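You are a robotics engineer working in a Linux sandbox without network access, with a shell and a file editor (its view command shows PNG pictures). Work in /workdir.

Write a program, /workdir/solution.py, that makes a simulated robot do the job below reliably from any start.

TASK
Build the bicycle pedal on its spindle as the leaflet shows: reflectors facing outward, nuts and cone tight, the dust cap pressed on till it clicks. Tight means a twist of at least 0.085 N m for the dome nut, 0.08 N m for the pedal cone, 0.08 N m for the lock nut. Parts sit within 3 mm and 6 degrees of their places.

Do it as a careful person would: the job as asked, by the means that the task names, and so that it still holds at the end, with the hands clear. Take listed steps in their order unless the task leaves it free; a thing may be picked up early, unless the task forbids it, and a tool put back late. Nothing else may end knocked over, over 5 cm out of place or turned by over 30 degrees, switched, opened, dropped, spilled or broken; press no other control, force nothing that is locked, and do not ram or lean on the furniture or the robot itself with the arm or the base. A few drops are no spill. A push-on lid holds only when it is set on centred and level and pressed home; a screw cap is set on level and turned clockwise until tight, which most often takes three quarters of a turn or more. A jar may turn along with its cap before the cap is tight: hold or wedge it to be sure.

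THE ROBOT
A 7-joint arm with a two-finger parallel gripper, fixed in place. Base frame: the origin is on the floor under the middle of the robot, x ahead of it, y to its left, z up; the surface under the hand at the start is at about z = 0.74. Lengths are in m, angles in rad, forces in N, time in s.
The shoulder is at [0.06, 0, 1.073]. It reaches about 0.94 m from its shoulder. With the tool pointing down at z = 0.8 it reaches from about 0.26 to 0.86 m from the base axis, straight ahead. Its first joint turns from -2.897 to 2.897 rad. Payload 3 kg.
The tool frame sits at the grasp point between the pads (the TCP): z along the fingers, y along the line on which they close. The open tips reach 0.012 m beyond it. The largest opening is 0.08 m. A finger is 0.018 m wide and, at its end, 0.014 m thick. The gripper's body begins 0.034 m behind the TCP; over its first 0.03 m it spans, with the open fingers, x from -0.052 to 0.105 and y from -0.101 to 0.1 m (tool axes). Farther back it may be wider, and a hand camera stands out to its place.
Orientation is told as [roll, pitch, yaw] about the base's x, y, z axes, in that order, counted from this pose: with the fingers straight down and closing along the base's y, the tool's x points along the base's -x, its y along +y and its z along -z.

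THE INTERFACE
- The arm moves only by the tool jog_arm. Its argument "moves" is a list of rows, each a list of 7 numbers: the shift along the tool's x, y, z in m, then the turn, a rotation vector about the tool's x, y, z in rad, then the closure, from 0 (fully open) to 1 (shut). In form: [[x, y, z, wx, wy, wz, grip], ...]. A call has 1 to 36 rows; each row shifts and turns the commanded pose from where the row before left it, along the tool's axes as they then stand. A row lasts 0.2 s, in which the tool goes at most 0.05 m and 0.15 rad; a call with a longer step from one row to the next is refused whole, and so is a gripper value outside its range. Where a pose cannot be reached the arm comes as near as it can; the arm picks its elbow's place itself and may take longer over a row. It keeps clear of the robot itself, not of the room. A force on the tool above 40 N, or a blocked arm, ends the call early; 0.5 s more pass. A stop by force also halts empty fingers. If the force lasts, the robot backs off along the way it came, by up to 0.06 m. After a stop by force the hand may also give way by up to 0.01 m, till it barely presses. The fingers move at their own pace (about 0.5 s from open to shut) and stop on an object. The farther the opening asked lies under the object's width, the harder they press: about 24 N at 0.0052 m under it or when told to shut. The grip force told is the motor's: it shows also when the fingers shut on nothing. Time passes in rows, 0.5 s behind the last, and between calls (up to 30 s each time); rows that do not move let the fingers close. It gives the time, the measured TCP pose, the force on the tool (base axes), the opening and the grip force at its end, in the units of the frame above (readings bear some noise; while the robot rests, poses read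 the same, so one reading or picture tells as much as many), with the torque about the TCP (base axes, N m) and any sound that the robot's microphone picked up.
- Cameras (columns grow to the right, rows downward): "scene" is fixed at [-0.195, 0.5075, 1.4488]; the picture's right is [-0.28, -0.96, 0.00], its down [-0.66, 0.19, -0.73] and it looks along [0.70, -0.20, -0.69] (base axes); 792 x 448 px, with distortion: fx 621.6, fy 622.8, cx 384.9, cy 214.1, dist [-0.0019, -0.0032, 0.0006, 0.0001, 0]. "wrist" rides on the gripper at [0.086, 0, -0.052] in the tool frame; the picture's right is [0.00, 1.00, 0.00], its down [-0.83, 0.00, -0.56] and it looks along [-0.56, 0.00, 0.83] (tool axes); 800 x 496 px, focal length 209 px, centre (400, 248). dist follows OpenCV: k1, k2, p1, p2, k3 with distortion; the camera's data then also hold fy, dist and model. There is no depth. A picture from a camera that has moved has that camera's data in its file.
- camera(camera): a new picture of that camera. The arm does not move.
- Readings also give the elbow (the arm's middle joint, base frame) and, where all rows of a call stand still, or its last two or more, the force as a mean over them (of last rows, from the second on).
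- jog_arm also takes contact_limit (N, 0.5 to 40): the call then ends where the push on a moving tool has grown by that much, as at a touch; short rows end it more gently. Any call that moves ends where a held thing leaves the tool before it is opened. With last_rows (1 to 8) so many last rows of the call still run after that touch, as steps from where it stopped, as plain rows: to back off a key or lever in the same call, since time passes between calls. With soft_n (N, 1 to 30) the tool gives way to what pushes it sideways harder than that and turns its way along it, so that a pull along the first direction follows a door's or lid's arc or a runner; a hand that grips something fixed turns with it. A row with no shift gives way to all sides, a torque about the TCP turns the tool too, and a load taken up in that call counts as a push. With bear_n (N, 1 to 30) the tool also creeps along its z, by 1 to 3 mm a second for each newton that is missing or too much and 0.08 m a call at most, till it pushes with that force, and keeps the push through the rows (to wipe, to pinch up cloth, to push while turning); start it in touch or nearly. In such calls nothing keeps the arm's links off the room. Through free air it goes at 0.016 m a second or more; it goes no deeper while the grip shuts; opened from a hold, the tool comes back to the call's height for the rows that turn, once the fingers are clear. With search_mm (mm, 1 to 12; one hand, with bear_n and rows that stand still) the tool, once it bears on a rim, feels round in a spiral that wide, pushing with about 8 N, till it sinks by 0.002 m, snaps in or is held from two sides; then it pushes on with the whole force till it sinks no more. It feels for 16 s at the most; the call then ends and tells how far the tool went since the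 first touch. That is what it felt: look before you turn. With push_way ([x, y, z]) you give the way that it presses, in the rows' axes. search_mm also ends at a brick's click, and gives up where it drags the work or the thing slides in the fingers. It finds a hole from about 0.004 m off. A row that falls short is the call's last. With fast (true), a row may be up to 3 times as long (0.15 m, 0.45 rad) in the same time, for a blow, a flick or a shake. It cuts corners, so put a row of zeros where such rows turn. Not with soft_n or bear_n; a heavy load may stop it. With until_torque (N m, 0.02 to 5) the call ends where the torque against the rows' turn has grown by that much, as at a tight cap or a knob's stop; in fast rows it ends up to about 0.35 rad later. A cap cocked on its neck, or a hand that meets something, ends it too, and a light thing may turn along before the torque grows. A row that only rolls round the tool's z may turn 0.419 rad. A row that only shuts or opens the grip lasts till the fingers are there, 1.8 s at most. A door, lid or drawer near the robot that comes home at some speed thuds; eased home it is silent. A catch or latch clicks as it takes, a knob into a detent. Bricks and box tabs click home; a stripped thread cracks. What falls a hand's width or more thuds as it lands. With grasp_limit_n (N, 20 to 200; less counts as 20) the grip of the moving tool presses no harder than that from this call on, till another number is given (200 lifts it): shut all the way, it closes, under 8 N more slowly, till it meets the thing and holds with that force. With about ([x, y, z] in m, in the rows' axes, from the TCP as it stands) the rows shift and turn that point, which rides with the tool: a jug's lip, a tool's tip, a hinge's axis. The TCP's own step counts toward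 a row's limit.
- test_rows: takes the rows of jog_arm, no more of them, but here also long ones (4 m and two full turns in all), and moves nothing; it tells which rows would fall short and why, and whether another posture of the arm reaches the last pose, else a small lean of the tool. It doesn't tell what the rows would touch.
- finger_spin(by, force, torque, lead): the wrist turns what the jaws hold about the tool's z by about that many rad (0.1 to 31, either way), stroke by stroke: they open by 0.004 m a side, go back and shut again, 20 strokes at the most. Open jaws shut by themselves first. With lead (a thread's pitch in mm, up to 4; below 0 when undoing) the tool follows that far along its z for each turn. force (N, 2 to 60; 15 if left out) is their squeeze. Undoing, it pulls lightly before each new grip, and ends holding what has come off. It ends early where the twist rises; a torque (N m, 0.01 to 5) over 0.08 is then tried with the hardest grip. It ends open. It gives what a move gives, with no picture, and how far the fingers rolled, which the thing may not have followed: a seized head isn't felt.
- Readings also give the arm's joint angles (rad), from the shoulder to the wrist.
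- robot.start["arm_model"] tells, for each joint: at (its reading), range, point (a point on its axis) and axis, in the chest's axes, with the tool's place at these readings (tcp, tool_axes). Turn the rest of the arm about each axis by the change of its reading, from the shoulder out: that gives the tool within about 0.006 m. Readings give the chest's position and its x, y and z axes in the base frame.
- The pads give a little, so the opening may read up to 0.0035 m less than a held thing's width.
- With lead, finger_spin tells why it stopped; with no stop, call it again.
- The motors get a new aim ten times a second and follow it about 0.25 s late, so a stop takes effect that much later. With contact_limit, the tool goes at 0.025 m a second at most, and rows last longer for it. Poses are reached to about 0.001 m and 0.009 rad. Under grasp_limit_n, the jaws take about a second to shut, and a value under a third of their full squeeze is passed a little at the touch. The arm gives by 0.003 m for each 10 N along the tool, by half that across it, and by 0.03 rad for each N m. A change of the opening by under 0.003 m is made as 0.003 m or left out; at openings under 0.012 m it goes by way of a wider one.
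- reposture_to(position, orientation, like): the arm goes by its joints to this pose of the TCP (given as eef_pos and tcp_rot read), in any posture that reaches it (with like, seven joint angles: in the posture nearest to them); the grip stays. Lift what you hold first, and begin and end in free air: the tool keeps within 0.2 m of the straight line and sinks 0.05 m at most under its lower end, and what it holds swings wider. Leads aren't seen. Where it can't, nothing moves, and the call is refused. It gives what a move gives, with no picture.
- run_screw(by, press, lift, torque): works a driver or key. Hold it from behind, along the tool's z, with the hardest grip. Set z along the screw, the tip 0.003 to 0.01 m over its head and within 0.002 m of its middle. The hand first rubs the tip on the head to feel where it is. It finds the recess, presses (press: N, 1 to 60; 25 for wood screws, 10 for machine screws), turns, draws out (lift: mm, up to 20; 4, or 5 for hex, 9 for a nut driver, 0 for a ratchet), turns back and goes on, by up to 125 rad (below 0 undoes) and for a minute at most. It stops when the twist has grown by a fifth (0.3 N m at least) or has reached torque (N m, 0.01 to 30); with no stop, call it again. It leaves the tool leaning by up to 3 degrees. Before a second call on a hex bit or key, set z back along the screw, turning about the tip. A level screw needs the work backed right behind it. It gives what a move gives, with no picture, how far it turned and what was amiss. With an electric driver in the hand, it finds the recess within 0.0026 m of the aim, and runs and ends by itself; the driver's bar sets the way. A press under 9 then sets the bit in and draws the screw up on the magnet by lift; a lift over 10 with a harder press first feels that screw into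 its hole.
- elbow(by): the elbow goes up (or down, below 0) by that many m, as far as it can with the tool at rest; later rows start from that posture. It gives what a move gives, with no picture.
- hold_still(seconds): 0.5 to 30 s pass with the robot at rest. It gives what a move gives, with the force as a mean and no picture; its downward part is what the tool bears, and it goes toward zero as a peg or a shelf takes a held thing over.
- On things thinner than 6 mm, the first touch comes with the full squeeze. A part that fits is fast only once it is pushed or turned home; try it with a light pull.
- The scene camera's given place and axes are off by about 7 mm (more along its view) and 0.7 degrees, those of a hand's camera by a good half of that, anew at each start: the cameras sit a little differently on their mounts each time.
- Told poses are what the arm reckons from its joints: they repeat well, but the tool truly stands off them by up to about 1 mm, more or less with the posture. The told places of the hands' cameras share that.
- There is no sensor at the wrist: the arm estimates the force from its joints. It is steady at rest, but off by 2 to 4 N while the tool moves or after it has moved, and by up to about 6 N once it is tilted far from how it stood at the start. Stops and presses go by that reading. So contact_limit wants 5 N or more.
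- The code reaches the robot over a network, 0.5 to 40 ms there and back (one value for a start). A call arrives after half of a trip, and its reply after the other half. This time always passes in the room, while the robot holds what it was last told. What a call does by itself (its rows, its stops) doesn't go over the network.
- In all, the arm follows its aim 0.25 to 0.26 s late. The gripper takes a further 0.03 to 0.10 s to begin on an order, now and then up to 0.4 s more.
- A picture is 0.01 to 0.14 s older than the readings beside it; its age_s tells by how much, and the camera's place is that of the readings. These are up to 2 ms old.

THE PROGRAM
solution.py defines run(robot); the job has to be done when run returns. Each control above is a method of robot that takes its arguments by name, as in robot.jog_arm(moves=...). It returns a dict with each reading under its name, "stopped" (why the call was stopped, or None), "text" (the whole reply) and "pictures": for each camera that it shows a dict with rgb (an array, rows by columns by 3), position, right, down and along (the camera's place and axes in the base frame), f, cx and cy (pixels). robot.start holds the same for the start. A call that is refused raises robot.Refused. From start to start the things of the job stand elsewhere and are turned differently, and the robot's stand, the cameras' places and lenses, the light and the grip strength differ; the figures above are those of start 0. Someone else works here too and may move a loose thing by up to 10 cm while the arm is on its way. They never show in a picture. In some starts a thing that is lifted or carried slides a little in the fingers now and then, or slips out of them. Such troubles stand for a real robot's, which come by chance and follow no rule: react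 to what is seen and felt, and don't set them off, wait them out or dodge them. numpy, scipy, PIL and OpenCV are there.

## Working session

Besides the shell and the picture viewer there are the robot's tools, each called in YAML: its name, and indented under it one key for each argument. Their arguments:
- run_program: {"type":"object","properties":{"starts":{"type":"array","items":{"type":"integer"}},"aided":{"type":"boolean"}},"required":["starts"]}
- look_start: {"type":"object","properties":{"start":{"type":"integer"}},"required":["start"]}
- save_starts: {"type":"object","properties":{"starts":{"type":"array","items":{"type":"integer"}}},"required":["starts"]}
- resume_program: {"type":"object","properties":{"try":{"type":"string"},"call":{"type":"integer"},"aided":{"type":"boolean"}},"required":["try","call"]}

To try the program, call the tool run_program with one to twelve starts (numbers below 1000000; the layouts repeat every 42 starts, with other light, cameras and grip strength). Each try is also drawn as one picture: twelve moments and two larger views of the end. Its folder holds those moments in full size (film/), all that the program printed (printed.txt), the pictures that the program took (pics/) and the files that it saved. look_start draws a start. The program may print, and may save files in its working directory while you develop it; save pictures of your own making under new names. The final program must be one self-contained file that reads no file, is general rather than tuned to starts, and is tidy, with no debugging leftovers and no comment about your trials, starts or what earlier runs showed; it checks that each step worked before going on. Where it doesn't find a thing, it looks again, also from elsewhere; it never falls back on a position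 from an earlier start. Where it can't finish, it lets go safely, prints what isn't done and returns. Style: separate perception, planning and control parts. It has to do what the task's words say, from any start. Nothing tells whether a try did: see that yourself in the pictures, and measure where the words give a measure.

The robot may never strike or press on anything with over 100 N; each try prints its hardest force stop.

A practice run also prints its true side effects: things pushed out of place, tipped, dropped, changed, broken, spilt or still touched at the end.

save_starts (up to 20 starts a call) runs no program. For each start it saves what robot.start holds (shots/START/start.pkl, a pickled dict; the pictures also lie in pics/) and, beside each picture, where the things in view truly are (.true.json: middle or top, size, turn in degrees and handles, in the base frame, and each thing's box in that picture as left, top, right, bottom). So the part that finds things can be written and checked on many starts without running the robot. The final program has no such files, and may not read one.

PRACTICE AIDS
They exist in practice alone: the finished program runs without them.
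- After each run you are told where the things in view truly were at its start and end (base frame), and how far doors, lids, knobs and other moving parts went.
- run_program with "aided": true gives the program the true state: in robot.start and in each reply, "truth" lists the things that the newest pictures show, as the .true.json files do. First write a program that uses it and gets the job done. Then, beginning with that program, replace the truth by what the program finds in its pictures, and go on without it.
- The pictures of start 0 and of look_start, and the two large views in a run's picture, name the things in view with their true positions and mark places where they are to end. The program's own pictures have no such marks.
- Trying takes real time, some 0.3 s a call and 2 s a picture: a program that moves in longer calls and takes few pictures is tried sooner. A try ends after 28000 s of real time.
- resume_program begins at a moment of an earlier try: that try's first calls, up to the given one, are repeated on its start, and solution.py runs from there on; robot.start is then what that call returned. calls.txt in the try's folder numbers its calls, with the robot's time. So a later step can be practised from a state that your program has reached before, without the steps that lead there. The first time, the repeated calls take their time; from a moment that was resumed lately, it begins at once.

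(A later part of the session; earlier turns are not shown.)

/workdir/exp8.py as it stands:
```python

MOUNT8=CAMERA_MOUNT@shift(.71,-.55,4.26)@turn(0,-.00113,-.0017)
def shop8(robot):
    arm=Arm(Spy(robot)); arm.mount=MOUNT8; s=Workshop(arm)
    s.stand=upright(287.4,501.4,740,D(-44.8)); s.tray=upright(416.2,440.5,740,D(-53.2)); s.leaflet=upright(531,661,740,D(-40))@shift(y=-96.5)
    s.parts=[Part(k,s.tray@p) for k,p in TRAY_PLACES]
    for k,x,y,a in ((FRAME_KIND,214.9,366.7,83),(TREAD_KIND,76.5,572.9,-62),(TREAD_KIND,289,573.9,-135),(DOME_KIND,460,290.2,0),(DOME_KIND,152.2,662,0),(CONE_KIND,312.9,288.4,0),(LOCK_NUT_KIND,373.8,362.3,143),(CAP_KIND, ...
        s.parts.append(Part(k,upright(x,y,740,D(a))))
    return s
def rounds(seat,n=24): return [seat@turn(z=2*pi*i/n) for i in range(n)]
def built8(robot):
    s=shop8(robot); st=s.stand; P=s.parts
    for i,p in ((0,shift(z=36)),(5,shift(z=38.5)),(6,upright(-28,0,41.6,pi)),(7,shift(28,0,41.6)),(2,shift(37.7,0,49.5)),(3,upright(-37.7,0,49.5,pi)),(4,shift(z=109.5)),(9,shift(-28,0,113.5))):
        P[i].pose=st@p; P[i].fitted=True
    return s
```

```bash
cd /workdir && ls && wc -l src/*.py dev.py exp8.py body.py && cat body.py
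```

```text
body.py
dev.py
exp8.py
explib.py
geo.py
mk.sh
mont.py
pics
runs
shots
solution.py
src
start0
tmp
vw.py
  305 src/a_geometry.py
   36 src/a_kit.py
  146 src/b_fitting.py
  145 src/d_planning.py
  104 src/e_arm.py
  163 src/f_job.py
   28 dev.py
   15 exp8.py
   31 body.py
  973 total
def run(robot):
    s=built8(robot); A=Assembly(s); a=s.arm; st=s.stand
    def search(name,**kw):
        t=a.reading['time']; a.reading=a.robot.jog_arm(moves=[[0,0,0,0,0,0,a.closure]]*3,**kw); a.aim=a.measured
        print(name,'dt %.0f'%(a.reading['time']-t),ps(inv(st)@a.measured@s.hold),brief(a.reading).split('M[')[0][-22:],brief(a.reading).split('/29')[-1]); a.look(); tag(name)
    try:
        for i,p in ((1,shift(z=117.8)),(10,shift(z=123))): s.parts[i].pose=st@p; s.parts[i].fitted=True
        a.look()
        part=A.loose(LOCK_NUT_KIND); s.pick(part); H=s.hold
        h=heading_of(inv(s.hold)); seat=upright(*st[:2,3],740+133,D(135+30)-h)
        A.hover(seat,22); dz=(s.hold-H)[2,3]
        seat=shift(1.5,1.5)@seat; tool=A.line_up(seat,12.5); A.lower(tool,seat,0,1,5); print('lock foot',ps(inv(st)@a.measured@s.hold))
        search('lock search',bear_n=6,search_mm=4)
        search('lock search2',bear_n=6,search_mm=4)
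        s.held=None
        for i in range(2):
            t=a.reading['time']; a.spin(by=31,lead=1.0,torque=.15); r=a.reading; print('dt %.0f'%(r['time']-t),round(a.measured[2,3]-740,1),r['text'].split('fingers rolled')[1].replace('\n',' '),np.degrees(heading_of(a.aim))); a.look(); tag('spun')
            if 'stopped' in r['text']: break
        part.pose=st@shift(z=133); part.fitted=True
        V=A.inspect((0,pi/2,pi,-pi/2),165); A.remeasure(part,V,np.array([1,1,1,.05,.05,.3]))
        part=A.loose(DOME_KIND); s.pick(part)
        h=heading_of(inv(s.hold)); seat=upright(*carry(st,[28,0,113.6]),D(135+32)-h)
        A.hover(seat,20); seat=shift(1.4,-1.4)@seat; tool=A.line_up(seat,10.5); A.lower(tool,seat,0,1,5); print('dome foot',ps(inv(st)@a.measured@s.hold))
        search('dome search',bear_n=6,search_mm=4)
        search('dome search2',bear_n=6,search_mm=4)
        a.spin(by=1.1,lead=1,torque=.15); s.held=None; part.pose=st@shift(28,0,119); part.fitted=True; a.look(); tag('spun')
        s.travel(tool_pose(carry(st,[-28,0,113.6+14]),D(135+30))); T=a.aim
        for q in (.12,.2,.3,.5,1.):
            a.move(T); a.spin(by=1.0,lead=1,torque=q); print(q,a.reading['text'].split('fingers rolled')[1].replace('\n',' '),a.reading.get('heard'))
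        a.look()
    finally: dump()
```

```bash
cd /workdir && cat src/a_geometry.py src/a_kit.py
```

```text
"""Builds the rubber-block bicycle pedal on its spindle.

Lengths are in mm, angles in rad, and poses are 4x4 matrices in the base frame.
"""
from dataclasses import dataclass, field
from functools import cached_property, lru_cache

import cv2
import numpy as np
from numpy import pi
from numpy.linalg import inv, norm
from scipy.ndimage import gaussian_filter1d
from scipy.spatial.transform import Rotation


# ======================================================================================
# Geometry
# ======================================================================================

def shift(x=0.0, y=0.0, z=0.0):
    pose = np.eye(4)
    pose[:3, 3] = x, y, z
    return pose


def turn(x=0.0, y=0.0, z=0.0):
    pose = np.eye(4)
    pose[:3, :3] = Rotation.from_rotvec([x, y, z]).as_matrix()
    return pose


def make_pose(axes, place):
    pose = shift(*place)
    pose[:3, :3] = Rotation.from_matrix(axes).as_matrix()
    return pose


def upright(x, y, z, yaw=0.0):
    return shift(x, y, z) @ turn(z=yaw)


def carry(pose, points):
    return np.asarray(points) @ pose[:3, :3].T + pose[:3, 3]


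def rotvec(pose):
    return Rotation.from_matrix(pose[:3, :3]).as_rotvec()


def yaw_of(pose):
    return np.arctan2(pose[1, 0], pose[0, 0])


def tilt_of(pose):
    return np.arccos(np.clip(pose[2, 2], -1, 1))


def wrap(angle, period=2 * pi):
    return (angle + period / 2) % period - period / 2


def polygon(radius, sides, x=0.0, y=0.0, phase=0.0):
    angles = phase + np.arange(sides) * 2 * pi / sides
    return np.c_[x + radius * np.cos(angles), y + radius * np.sin(angles)]


def rectangle(x0, x1, y0, y1):
    return np.array([[x0, y0], [x1, y0], [x1, y1], [x0, y1]], float)


class Shape:
    """A rigid model: sampled sharp edges, upright round rods, and convex solids that hide them."""

    def __init__(self):
        self.points, self.tangents, self.rods, self.solids, self.corners = [], [], [], [], []

    def line(self, start, end, count):
        start, end = np.array(start, float), np.array(end, float)
        self.points += [start + t * (end - start) for t in (np.arange(count) + 1) / (count + 1)]
        self.tangents += [(end - start) / norm(end - start)] * count
        return self

    def arc(self, radius, z, angles, x=0.0, y=0.0):
        self.points += [[x + radius * np.cos(a), y + radius * np.sin(a), z] for a in angles]
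        self.tangents += [[-np.sin(a), np.cos(a), 0] for a in angles]
        return self

    def ring(self, radius, z, count, x=0.0, y=0.0):
        return self.arc(radius, z, np.arange(count) * 2 * pi / count, x, y)

    def outline(self, corners, z, spacing):
        for a, b in zip(corners, np.roll(corners, -1, 0)):
            self.line([*a, z], [*b, z], max(2, round(norm(b - a) / spacing)))
        return self

    def solid(self, corners, z0, z1, pose=np.eye(4)):
        sides = np.roll(corners, -1, 0) - corners
        normals = np.c_[sides[:, 1], -sides[:, 0]] / norm(sides, axis=1)[:, None]
        limits = np.r_[(normals * corners).sum(1), z1, -z0]
        normals = np.r_[np.c_[normals, np.zeros(len(normals))], [[0, 0, 1], [0, 0, -1]]] @ pose[:3, :3].T
        self.solids.append((normals, limits + normals @ pose[:3, 3]))
        self.corners.append(carry(pose, [[*corner, z] for z in (z0, z1) for corner in corners]))
        return self

    def uprights(self, corners, z0, z1, count):
        for corner in corners:
            self.line([*corner, z0], [*corner, z1], count)
        return self

    def rod(self, radius, z0, z1, count, x=0.0, y=0.0):
        self.rods.append((x, y, radius, np.linspace(z0, z1, count + 2)[1:-1]))
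        return self.solid(polygon(radius, 16, x, y), z0, z1)

    @cached_property
    def skeleton(self):
        """Points all along the edges of the solids."""
        points = []
        for corners in self.corners:
            low, high = np.split(corners, 2)
            for a, b in zip(np.r_[low, high, low], np.r_[np.roll(low, 1, 0), np.roll(high, 1, 0), high]):
                points += list(np.linspace(a, b, 2 + int(norm(b - a) / 10)))
        return np.array(points)[np.unique(np.round(np.array(points) / 3), axis=0, return_index=True)[1]]

    @cached_property
    def middle(self):
        return (self.skeleton.min(0) + self.skeleton.max(0)) / 2

    @cached_property
    def radius(self):
        return norm(self.skeleton - self.middle, axis=1).max()

    def edges(self, eye):
        """Points and tangents of all edges, with the rods' outlines as seen from eye."""
        points, tangents = [np.reshape(self.points, (-1, 3))], [np.reshape(self.tangents, (-1, 3))]
        for x, y, radius, heights in self.rods:
            way = eye[:2] - [x, y]
            half = np.arccos(min(1, radius / norm(way)))
            for angle in np.arctan2(way[1], way[0]) + np.array([-half, half]):
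                foot = [x + radius * np.cos(angle), y + radius * np.sin(angle), 0]
                points.append(foot + np.outer(heights, [0, 0, 1]))
                tangents.append(np.tile([0, 0, 1.0], (len(heights), 1)))
        return np.concatenate(points), np.concatenate(tangents)

    def hides(self, points, eye, grow=-0.25):
        hidden = np.zeros(len(points), bool)
        for normals, limits in self.solids:
            outside, rate = points @ normals.T - limits - grow, (eye - points) @ normals.T
            crossing = -outside / np.where(rate == 0, 1e-12, rate)
            enter = np.where(rate < 0, crossing, 0).max(1).clip(min=0)
            leave = np.where(rate >= 0, crossing, 1).min(1).clip(max=1)
            hidden |= enter < leave
        return hidden

    def distance(self, points):
        """A lower bound of each point's distance from the solids, below zero inside them."""
        return np.min([(points @ normals.T - limits).max(-1) for normals, limits in self.solids], axis=0)


# ---- The kit. Each part has its origin at the foot of its bore, and z up. ----

TABLE_Z = 740.0
SPINDLE_TIP = 143.0
ROD_X, ROD_TIP = 28.0, 83.0
SIDES = (-1, 1)


def stand_shape():
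    shape = Shape()
    base, block = rectangle(-62, 62, -36, 36), rectangle(-31.4, 31.4, -20.5, 20.5)
    shape.outline(base, 0.5, 6).outline(base, 7.3, 6).solid(base, 0, 7.3)
    shape.outline(block, 28.6, 8).solid(block, 7, 28.6)
    for a in SIDES:
        for b in SIDES:
            shape.outline(polygon(5.2, 6, 49 * a, 23 * b, pi / 6), 11.6, 1.7)
            shape.rod(2.9, 29, 40, 3, 24 * a, 15.85 * b).ring(1.45, 41.4, 8, 24 * a, 15.85 * b)
    shape.rod(8.8, 29, 36.7, 2).ring(8.8, 36.7, 16)
    shape.rod(4.5, 37, 119.1, 24).ring(4.5, 119.1, 20)
    return shape.rod(3.95, 119, 141.2, 14).ring(3.95, 141.2, 20).ring(3.0, SPINDLE_TIP, 24)


def add_plate(shape, z):
    for a in SIDES:
        shape.line([44 * a, -8, z], [44 * a, 8, z], 8).arc(15.5, z, a * np.linspace(1.02, 2.12, 8))
        for b in SIDES:
            shape.line([10 * a, 12.05 * b, z], [40 * a, 12.05 * b, z], 12)
            shape.arc(5, z, np.arctan2(b, a) + np.array([-0.45, 0, 0.45]), 39 * a, 7.05 * b)
    return shape.solid(rectangle(-44, 44, -12, 12), 0, z).solid(polygon(15.5, 16), 0, z)


def plate_shape():
    shape = add_plate(Shape(), 4).ring(12.45, 4, 36)
    return shape.ring(2.95, 4, 14, ROD_X).ring(2.95, 4, 14, -ROD_X)


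def frame_shape():
    shape = add_plate(Shape(), 2.8)
    shape.rod(12, 3, 79.3, 14).ring(11.95, 82.3, 36).ring(10, 83.3, 32).ring(5.1, 79.3, 20)
    for side in SIDES:
        x = ROD_X * side
        shape.rod(2.5, 3, 72.5, 10, x).ring(2.5, 72.5, 12, x).rod(2.5, 72.5, 80.5, 5, x).ring(1.6, ROD_TIP, 12, x)
    return shape


def tread_shape():
    slot = np.array([[15, 5.5], [11.7, 5.5], [11.7, 8.5], [7.7, 8.5]])
    block = rectangle(-12, 15, -11.95, 11.95)
    top = np.r_[block[:2], slot * [1, -1], slot[::-1], block[2:]]
    shape = Shape().outline(top, 68, 1.8).ring(3.1, 68, 20).outline(block, 0, 3)
    return shape.uprights(block, 0, 68, 14).solid(block, 0, 68)


def reflector_shape():
    back, lens = rectangle(-1.4, 1.4, -7.9, 7.9), rectangle(1.4, 4.8, -5, 5)
    shape = Shape().outline(back, 59, 1.2).outline(lens, 58.7, 1.2).outline(back, 0, 2)
    shape.uprights(back, 0, 59, 14).uprights(lens[1:3], 0, 58.7, 14)
    return shape.solid(back, 0, 59).solid(lens, 0, 58.7)


def race_shape():
    return Shape().ring(9.3, 4.1, 40).ring(4.85, 4.1, 28).ring(9.3, 0.9, 24).solid(polygon(9.3, 16), 0.9, 4.1)


def dome_shape():
    shape = Shape().ring(6.9, 0, 28).rod(7, 0, 10, 8)
    return shape.ring(6.6, 10.2, 28)


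def cone_shape():
    return Shape().ring(9.9, 10, 36).ring(4.2, 10, 28).ring(9.9, 1.5, 28).rod(10, 1.5, 10, 5)


def lock_nut_shape():
    corners = polygon(8, 6)
    shape = Shape().outline(corners, 8, 1.3).ring(4.45, 8, 28).outline(corners, 0, 3)
    return shape.uprights(corners, 0, 8, 2).solid(corners, 0, 8)


def cap_shape():
    return Shape().ring(14.9, 0, 36).ring(14.9, 31.4, 36).rod(14.9, 0, 31.4, 14)


def tray_shape():
    """The origin lies under the end plate's middle."""
    board, block = rectangle(-62, 122, -32, 91.3), rectangle(-55, 35, 45.7, 83.2)
    shape = Shape().outline(board, 9.5, 6).outline(board, 0, 6).solid(board, 0, 9.5)
    return shape.outline(block, 25.7, 6).solid(block, 9.5, 25.7)


def leaflet_shape():
    """A sheet that leans on a prop. The origin is the middle of its front foot, and y points to its back."""
    shape = Shape().solid(np.array([[0, 0], [193, 0], [165, 265]]), -210, 210, turn(z=pi / 2) @ turn(x=pi / 2))
    corners = np.array([[-210, 0, 0], [210, 0, 0], [210, 165, 265], [-210, 165, 265]])
    for a, b in zip(corners, np.roll(corners, 1, 0)):
        shape.line(a, b, 30)
    return shape


TRAY, LEAFLET = tray_shape(), leaflet_shape()
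STAND, PLATE, FRAME, TREAD, REFLECTOR = stand_shape(), plate_shape(), frame_shape(), tread_shape(), reflector_shape()
RACE, DOME, CONE, LOCK_NUT, CAP = race_shape(), dome_shape(), cone_shape(), lock_nut_shape(), cap_shape()

# ---- The hand, in the tool frame. ----

TIP = 12.0
OPEN = 80.0
CAMERA_MOUNT = make_pose(np.array([[0, 1, 0], [-0.8275, 0, -0.5615], [-0.5615, 0, 0.8275]]).T, (86, 0, -52))
POINTING_DOWN = turn(y=pi)
SHOULDER = np.array([60.0, 0.0, 1073.0])
TWIST_MIDDLE, TWIST_SPAN = pi / 4, 2.86


def tool_pose(place, heading, lean=0.0):
    """The hand camera looks along heading, and lean swings the fingertips that way."""
    return upright(*place, heading) @ turn(y=-lean) @ POINTING_DOWN


def heading_of(tool):
    return np.arctan2(-tool[0, 1], tool[1, 1])


def bearing_of(place):
    return np.arctan2(place[1] - SHOULDER[1], place[0] - SHOULDER[0])


def twist_of(tool):
    """The heading counted from the arm's own direction, within the wrist's range."""
    return wrap(heading_of(tool) - bearing_of(tool[:3, 3]) - TWIST_MIDDLE) + TWIST_MIDDLE


def swivel_between(start, goal):
    """The turn about the vertical from one tool pose to another, the way round that the wrist can go."""
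    return twist_of(goal) - twist_of(start) + wrap(bearing_of(goal[:3, 3]) - bearing_of(start[:3, 3]))


@lru_cache
def hand_shape(gap):
    shape = Shape().solid(rectangle(-24, 24, -101, 101), -100, -34).solid(rectangle(-52, -28, -21, 21), -92, -53)
    for side in SIDES:
        for inner, outer, z0, z1 in ((0, 13.5, -6, TIP), (7, 20, -16, -6), (10, 26, -34, -16)):
            y0, y1 = sorted((side * (gap / 2 + inner), side * (gap / 2 + outer)))
            shape.solid(rectangle(-9, 9, y0, y1), z0, z1)
    return shape


CAMERA_HOUSING = Shape().solid(rectangle(78, 112, -16, 16), -78, -40).solid(rectangle(30, 90, -6, 6), -115, -62)


@dataclass(frozen=True)
class Kind:
    """A kind of part, and how the hand holds it to fit it."""
    name: str
    shape: Shape
    colour: str
    period: float           # turn about its bore after which it looks the same; 0 if it is round
    grip_height: float      # of the TCP over its foot
    width: float            # between the jaws
    headings: tuple = ()    # of the hand, counted from the part's x; empty if any will do
    slant: float = 0.0      # how far the hand may lean in that hold


RACE_KIND = Kind("ball race", RACE, "brass", 0, 12.3, 18.6, slant=0.15)
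FRAME_KIND = Kind("frame", FRAME, "steel", pi, 80.0, 24.0, tuple(np.radians([-15, 15, 165, 195])))
TREAD_KIND = Kind("tread", TREAD, "black", 2 * pi, 70.0, 24.0, (pi, 0))
REFLECTOR_KIND = Kind("reflector", REFLECTOR, "orange", 2 * pi, 59.0, 15.8, (pi, 0), slant=0.07)
PLATE_KIND = Kind("end plate", PLATE, "steel", pi, 8.0, 31.0, (0, pi), slant=0.07)
DOME_KIND = Kind("dome nut", DOME, "brass", 0, 12.8, 14.0)
CONE_KIND = Kind("cone", CONE, "black", 0, 12.8, 20.0)
LOCK_NUT_KIND = Kind("lock nut", LOCK_NUT, "steel", pi / 3, 12.8, 14.0, tuple(np.arange(6) * pi / 3))
CAP_KIND = Kind("dust cap", CAP, "black", 0, 32.0, 30.0)

LOOSE_KINDS = (FRAME_KIND, TREAD_KIND, TREAD_KIND, CAP_KIND, CONE_KIND, DOME_KIND, DOME_KIND, LOCK_NUT_KIND)
TRAY_PLACES = ((RACE_KIND, upright(91.5, 1.5, 20)), (RACE_KIND, upright(84.5, 64.5, 20)),
               (REFLECTOR_KIND, upright(15.9, 64.5, 10)), (REFLECTOR_KIND, upright(-35.9, 64.5, 10, pi)),
               (PLATE_KIND, upright(0, 0, 22)))


@dataclass(eq=False)
class Part:
    kind: Kind
    pose: np.ndarray = None
    fitted: bool = False
```

```bash
cd /workdir && cat src/b_fitting.py src/d_planning.py
```

```text
# ======================================================================================
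# Perception
# ======================================================================================

class View:
    """A picture with its camera. For the hand camera, also the tool's pose and the jaws' opening."""

    def __init__(self, picture, mount=None, gap=None):
        self.image = picture["rgb"].astype(np.float32)
        self.focal = np.array([picture["f"], picture.get("fy", picture["f"])])
        self.centre = np.array([picture["cx"], picture["cy"]]) - 0.5
        axes = np.array([picture["right"], picture["down"], picture["along"]]).T
        self.camera = make_pose(axes, 1000 * np.asarray(picture["position"]))
        self.hand = []
        if mount is not None:
            self.tool = self.camera @ inv(CAMERA_MOUNT)
            self.camera = self.tool @ mount
            self.hand = [(hand_shape(round(gap)), self.tool)]

    @property
    def eye(self):
        return self.camera[:3, 3]

    def project(self, points):
        local = (points - self.eye) @ self.camera[:3, :3]
        return local[..., :2] / local[..., 2:].clip(min=1e-3) * self.focal + self.centre

    def frames(self, pixels, border=3):
        return ((pixels >= border) & (pixels < np.array(self.image.shape[1::-1]) - 1 - border)).all(-1)

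    def blocked(self, points, things):
        hidden = np.zeros(len(points), bool)
        for shape, pose in [*self.hand, *things]:
            back = inv(pose)
            hidden |= shape.hides(carry(back, points), carry(back, self.eye), grow=0.5)
        return hidden

    def model_edges(self, shape, pose, things=()):
        """The edge points of a shape that this view can show, their pixels and the edges' normals there."""
        eye = carry(inv(pose), self.eye)
        local, tangents = shape.edges(eye)
        points = carry(pose, local)
        pixels = self.project(points)
        along = self.project(carry(pose, local + 0.1 * tangents)) - pixels
        normals = along[:, ::-1] * [1, -1] / norm(along, axis=1, keepdims=True).clip(min=1e-9)
        shown = self.frames(pixels) & ~shape.hides(local, eye) & ~self.blocked(points, things)
        return points[shown], pixels[shown], normals[shown]

    def nearest_edges(self, pixels, normals, reach):
        """How far along each normal the picture has an edge, and how distinct that is (0 to 1)."""
        steps = np.arange(-reach - 2, reach + 2.01, 0.25)
        sideways = normals[:, ::-1] * [-1, 1]
        profile = 0
        for offset in (-0.8, 0, 0.8):
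            places = (pixels + offset * sideways)[:, None] + steps[:, None] * normals[:, None]
            profile += cv2.remap(self.image, places.astype(np.float32), None, cv2.INTER_CUBIC,
                                 borderMode=cv2.BORDER_REPLICATE) / 3
        slope = 4 * norm(gaussian_filter1d(profile, 2.0, axis=1, order=1), axis=2)
        before, middle, after, steps = slope[:, :-2], slope[:, 1:-1], slope[:, 2:], steps[1:-1]
        peaks = (middle >= before) & (middle > after) & (middle > 3) & (abs(steps) <= reach)
        merit = peaks * np.sqrt(middle) * np.exp(-0.72 * (steps / reach) ** 2)
        best = np.arange(len(pixels)), merit.argmax(1)
        a, b, c = before[best], middle[best], after[best]
        offsets = steps[best[1]] + 0.125 * (a - c) / np.minimum(a - 2 * b + c, -1e-6)
        return offsets.clip(-reach, reach), peaks[best] * b ** 2 / (b ** 2 + 100)


def nudged(pose, step):
    """The pose shifted along, and turned about, the base's axes at its own origin."""
    return shift(*(pose[:3, 3] + step[:3])) @ turn(*step[3:]) @ shift(*-pose[:3, 3]) @ pose


def edge_equations(view, shape, pose, things, reach):
    """Edge misses in pixels, their weights, and their derivatives by the shape's and the camera's pose."""
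    points, pixels, normals = view.model_edges(shape, pose, things)
    if len(points) == 0:
        return np.zeros(0), np.zeros(0), np.zeros((0, 12))
    misses, weights = view.nearest_edges(pixels, normals, reach)
    local = carry(inv(view.camera), points)
    across = normals * view.focal / local[:, 2:]
    by_local = np.c_[across, -(across * local[:, :2]).sum(1) / local[:, 2]]
    by_point = by_local @ view.camera[:3, :3].T
    return misses, weights, np.c_[by_point, np.cross(points - pose[:3, 3], by_point),
                                  -by_local, -np.cross(local, by_local)]


def robust_step(misses, weights, slopes, reach, sigma, so_far):
    """The parameter step that best explains the edge misses, held back by a prior of the given spread."""
    step = np.zeros(len(sigma))
    for _ in range(5):
        trust = weights / (1 + ((misses - slopes @ step) / (reach / 4)) ** 2) / (reach / 2) ** 2
        normal = (slopes.T * trust) @ slopes + np.diag(sigma ** -2.0)
        step = np.linalg.solve(normal, (slopes.T * trust) @ misses - so_far / sigma ** 2)
    return step


ON_TABLE = np.array([20, 20, 0.15, 1e-5, 1e-5, 0.5])
FINE, COARSE = (2.5, 2, 1.5, 1.5), (6, 5, 4, 3, 2.5, 2, 1.5, 1.5)


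def fit_pose(shape, guess, views, sigma=ON_TABLE, reaches=FINE, things=(), axes=np.eye(3), pivot=np.eye(4)):
    """Pulls a shape's edges onto those of the pictures.

    sigma is the guess's spread along axes, and about axes through the shape's own point pivot.
    """
    basis = np.kron(np.eye(2), axes)
    total = np.zeros(6)
    for reach in (*reaches, None):
        pose = nudged(guess @ pivot, basis @ total) @ inv(pivot)
        if reach is None:
            return pose
        misses, weights, slopes = map(np.concatenate, zip(*(edge_equations(v, shape, pose, things, reach)
                                                            for v in views)))
        slopes[:, 3:6] -= np.cross((pose @ pivot - pose)[:3, 3], slopes[:, :3])
        total += robust_step(misses, weights, slopes[:, :6] @ basis, reach, np.asarray(sigma, float), total)


def agreement(shape, pose, views, things=()):
    """The share of a shape's edges that the pictures show where they should be (0 to 1)."""
    misses, weights, _ = map(np.concatenate, zip(*(edge_equations(v, shape, pose, things, 1.5) for v in views)))
    return np.sum(np.sqrt(weights) * np.exp(-(misses / 0.8) ** 2)) / max(len(misses), 25)


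def best_fit(shape, guesses, views, sigma, things=(), **how):
    """Fits from each guess, the likeliest first; returns the pose that agrees best, and its agreement."""
    rough = [fit_pose(shape, guess, views, sigma, (5, 3.5, 2.5), things, **how) for guess in guesses]
    merits = [agreement(shape, pose, views, things) + 0.03 * (i == 0) for i, pose in enumerate(rough)]
    fine = [fit_pose(shape, rough[i], views, sigma, FINE, things, **how) for i in np.argsort(merits)[-3:]]
    return max(((pose, agreement(shape, pose, views, things)) for pose in fine), key=lambda pair: pair[1])


def calibrate(stand, mount, views, reaches):
    """Finds the stand's pose and the hand camera's true mount together, from views all round the stand."""
    sigma = np.array([20, 20, 0.02, 1e-5, 1e-5, 0.5, 10, 10, 10, 0.03, 0.03, 0.03])
    total = np.zeros(12)
    for reach in (*reaches, None):
        pose, true_mount = nudged(stand, total[:6]), mount @ shift(*total[6:9]) @ turn(*total[9:])
        for view in views:
            view.camera = view.tool @ true_mount
        if reach is None:
            return pose, true_mount
        misses, weights, slopes = map(np.concatenate, zip(*(edge_equations(v, STAND, pose, (), reach)
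                                                            for v in views)))
        total += robust_step(misses, weights, slopes, reach, sigma, total)


# ======================================================================================
# Planning
# ======================================================================================

UPPER_ARM, FOREARM, HAND_LENGTH, WRIST_OFFSET = 326.6, 392.8, 207.0, 88.0
TWIST_RANGE = (-2.08, 3.6)
SPARE_GAP = 14.0


def wrist_of(tool):
    axis, outward = tool[:3, 2], tool[:3, 3] - SHOULDER
    outward -= (outward @ axis) * axis
    return tool[:3, 3] - HAND_LENGTH * axis - WRIST_OFFSET * outward / norm(outward)


def reach_left(tool):
    return UPPER_ARM + FOREARM - norm(wrist_of(tool) - SHOULDER)


def reachable(tool, spare=4.0):
    return (reach_left(tool) >= spare and norm(tool[:2, 3]) > 290
            and TWIST_RANGE[0] <= twist_of(tool) <= TWIST_RANGE[1])


def drawn_in(tool, spare=8.0):
    """The pose, brought toward the shoulder as far as the arm's length demands."""
    inward = upright(0, 0, 0, bearing_of(tool[:3, 3]))[:3, 0] * -2
    while reach_left(tool) < spare:
        tool = shift(*inward) @ tool
    return tool


def arm_balls(tool):
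    """Centres and radii of balls that fill the wrist and the forearm."""
    wrist = wrist_of(tool)
    way = SHOULDER - wrist
    span = min(norm(way), UPPER_ARM + FOREARM)
    way /= norm(way)
    up = np.array([0, 0, 1]) - way[2] * way
    along = (FOREARM ** 2 - UPPER_ARM ** 2 + span ** 2) / (2 * span)
    elbow = wrist + along * way + np.sqrt(max(FOREARM ** 2 - along ** 2, 0)) * up / norm(up)
    column = carry(tool, [[0, 0, -130], [0, 0, -170], [0, 0, -207], [0, 0, -240]])
    return np.r_[column, np.linspace(wrist, elbow, 10)], np.r_[62, 55, 60, 60, 75, [68] * 9]


def gap_between(shape, pose, other, other_pose):
    apart = norm(carry(pose, shape.middle) - carry(other_pose, other.middle)) - shape.radius - other.radius
    if apart > 25:
        return apart
    relative = inv(other_pose) @ pose
    return min(other.distance(carry(relative, shape.skeleton)).min(),
               shape.distance(carry(inv(relative), other.skeleton)).min())


def clearances(tool, gap, obstacles, load=()):
    """How far the hand, the arm and the load stay from each obstacle, and the hand's body from the table."""
    bodies = [(hand_shape(round(gap)), tool), (CAMERA_HOUSING, tool), *((shape, tool @ hold) for shape, hold in load)]
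    centres, radii = arm_balls(tool)
    body = np.r_[hand_shape(0).corners[0], hand_shape(0).corners[1], CAMERA_HOUSING.corners[0]]
    found = [carry(tool, body)[:, 2].min() - TABLE_Z]
    for shape, pose in obstacles:
        links = (shape.distance(carry(inv(pose), centres)) - radii).min()
        found.append(min(links, *(gap_between(*body, shape, pose) for body in bodies)))
    return np.array(found)


def crowding(distances, wanted=15.0):
    """A cost that grows as obstacles come nearer than wanted, and steeply once they touch."""
    return np.sum((1 - distances / wanted).clip(min=0) ** 2) + 10 * np.sum((2.5 - distances).clip(min=0))


def cheapest(options, extra_cost):
    """Of (cost, option) pairs the option whose cost is least once extra_cost, which is slow to find, is added."""
    best, least = None, np.inf
    for cost, option in sorted(options, key=lambda pair: pair[0]):
        if cost >= least:
            break
        cost += extra_cost(option)
        if cost < least:
            best, least = option, cost
    return best, least


def twist_cost(tool):
    return 0.3 * ((twist_of(tool) - TWIST_MIDDLE) / TWIST_SPAN) ** 4


def between(start, goal, share):
    swivel = swivel_between(start, goal)
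    spin = rotvec(inv(start) @ turn(z=-swivel) @ goal)
    return nudged(start, share * np.r_[(goal - start)[:3, 3], 0, 0, swivel]) @ turn(*(share * spin))


def path_length(start, goal, stride, sweep):
    """Into how many steps of at most stride and sweep the way between two poses divides."""
    swivel = swivel_between(start, goal)
    spin = norm(rotvec(inv(start) @ turn(z=-swivel) @ goal))
    return max(1, int(np.ceil(max(norm((goal - start)[:3, 3]) / stride, (abs(swivel) + spin) / sweep) - 1e-6)))


def route(start, goal, gap, obstacles, load=()):
    """Waypoints up, across and down to the goal, at the lowest height that clears everything."""
    best, most = None, -np.inf
    lowest = max(start[2, 3], goal[2, 3])
    for height in [*np.arange(lowest, 1130, 25), max(lowest, 1130)]:
        a, b = (drawn_in(shift(z=height - pose[2, 3]) @ pose, min(8, reach_left(pose))) for pose in (start, goal))
        count = path_length(a, b, 20, 0.2)
        room = np.inf
        for share in np.arange(count + 1) / count:
            room = min(room, clearances(between(a, b, share), gap, obstacles, load).min())
            if room < most:
                break
        if room > most:
            best, most = [a, b, goal], room
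        if most > 18:
            break
    return best


def holds_for_fitting(kind):
    """The part's poses in the tool frame that it can be fitted with."""
    headings = kind.headings or np.arange(24) * pi / 12
    return [inv(tool_pose((0, 0, kind.grip_height), heading)) for heading in headings]


def tipped_outward(tool, angle):
    """The pose with the fingertips swung away from the shoulder, about the TCP."""
    bearing = bearing_of(tool[:3, 3])
    return nudged(tool, np.r_[0, 0, 0, angle * np.sin(bearing), -angle * np.cos(bearing), 0])


def grasp_for_fitting(kind, pose, obstacles, use_cost):
    """The best tool pose to take a standing part in a hold that suits its fitting, or None."""
    options = []
    for hold in holds_for_fitting(kind):
        for slant in np.arange(0, kind.slant + 1e-6, 0.017):
            tool = tipped_outward(pose @ inv(hold), slant)
            if reachable(tool):
                sideways = abs(tool[2, 1])
                options.append((twist_cost(tool) + 5 * slant + 20 * sideways + use_cost(hold), tool))
                break
    tool, cost = cheapest(options, lambda tool: crowding(clearances(tool, kind.width + SPARE_GAP, obstacles)))
    return tool if cost < 10 else None
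```

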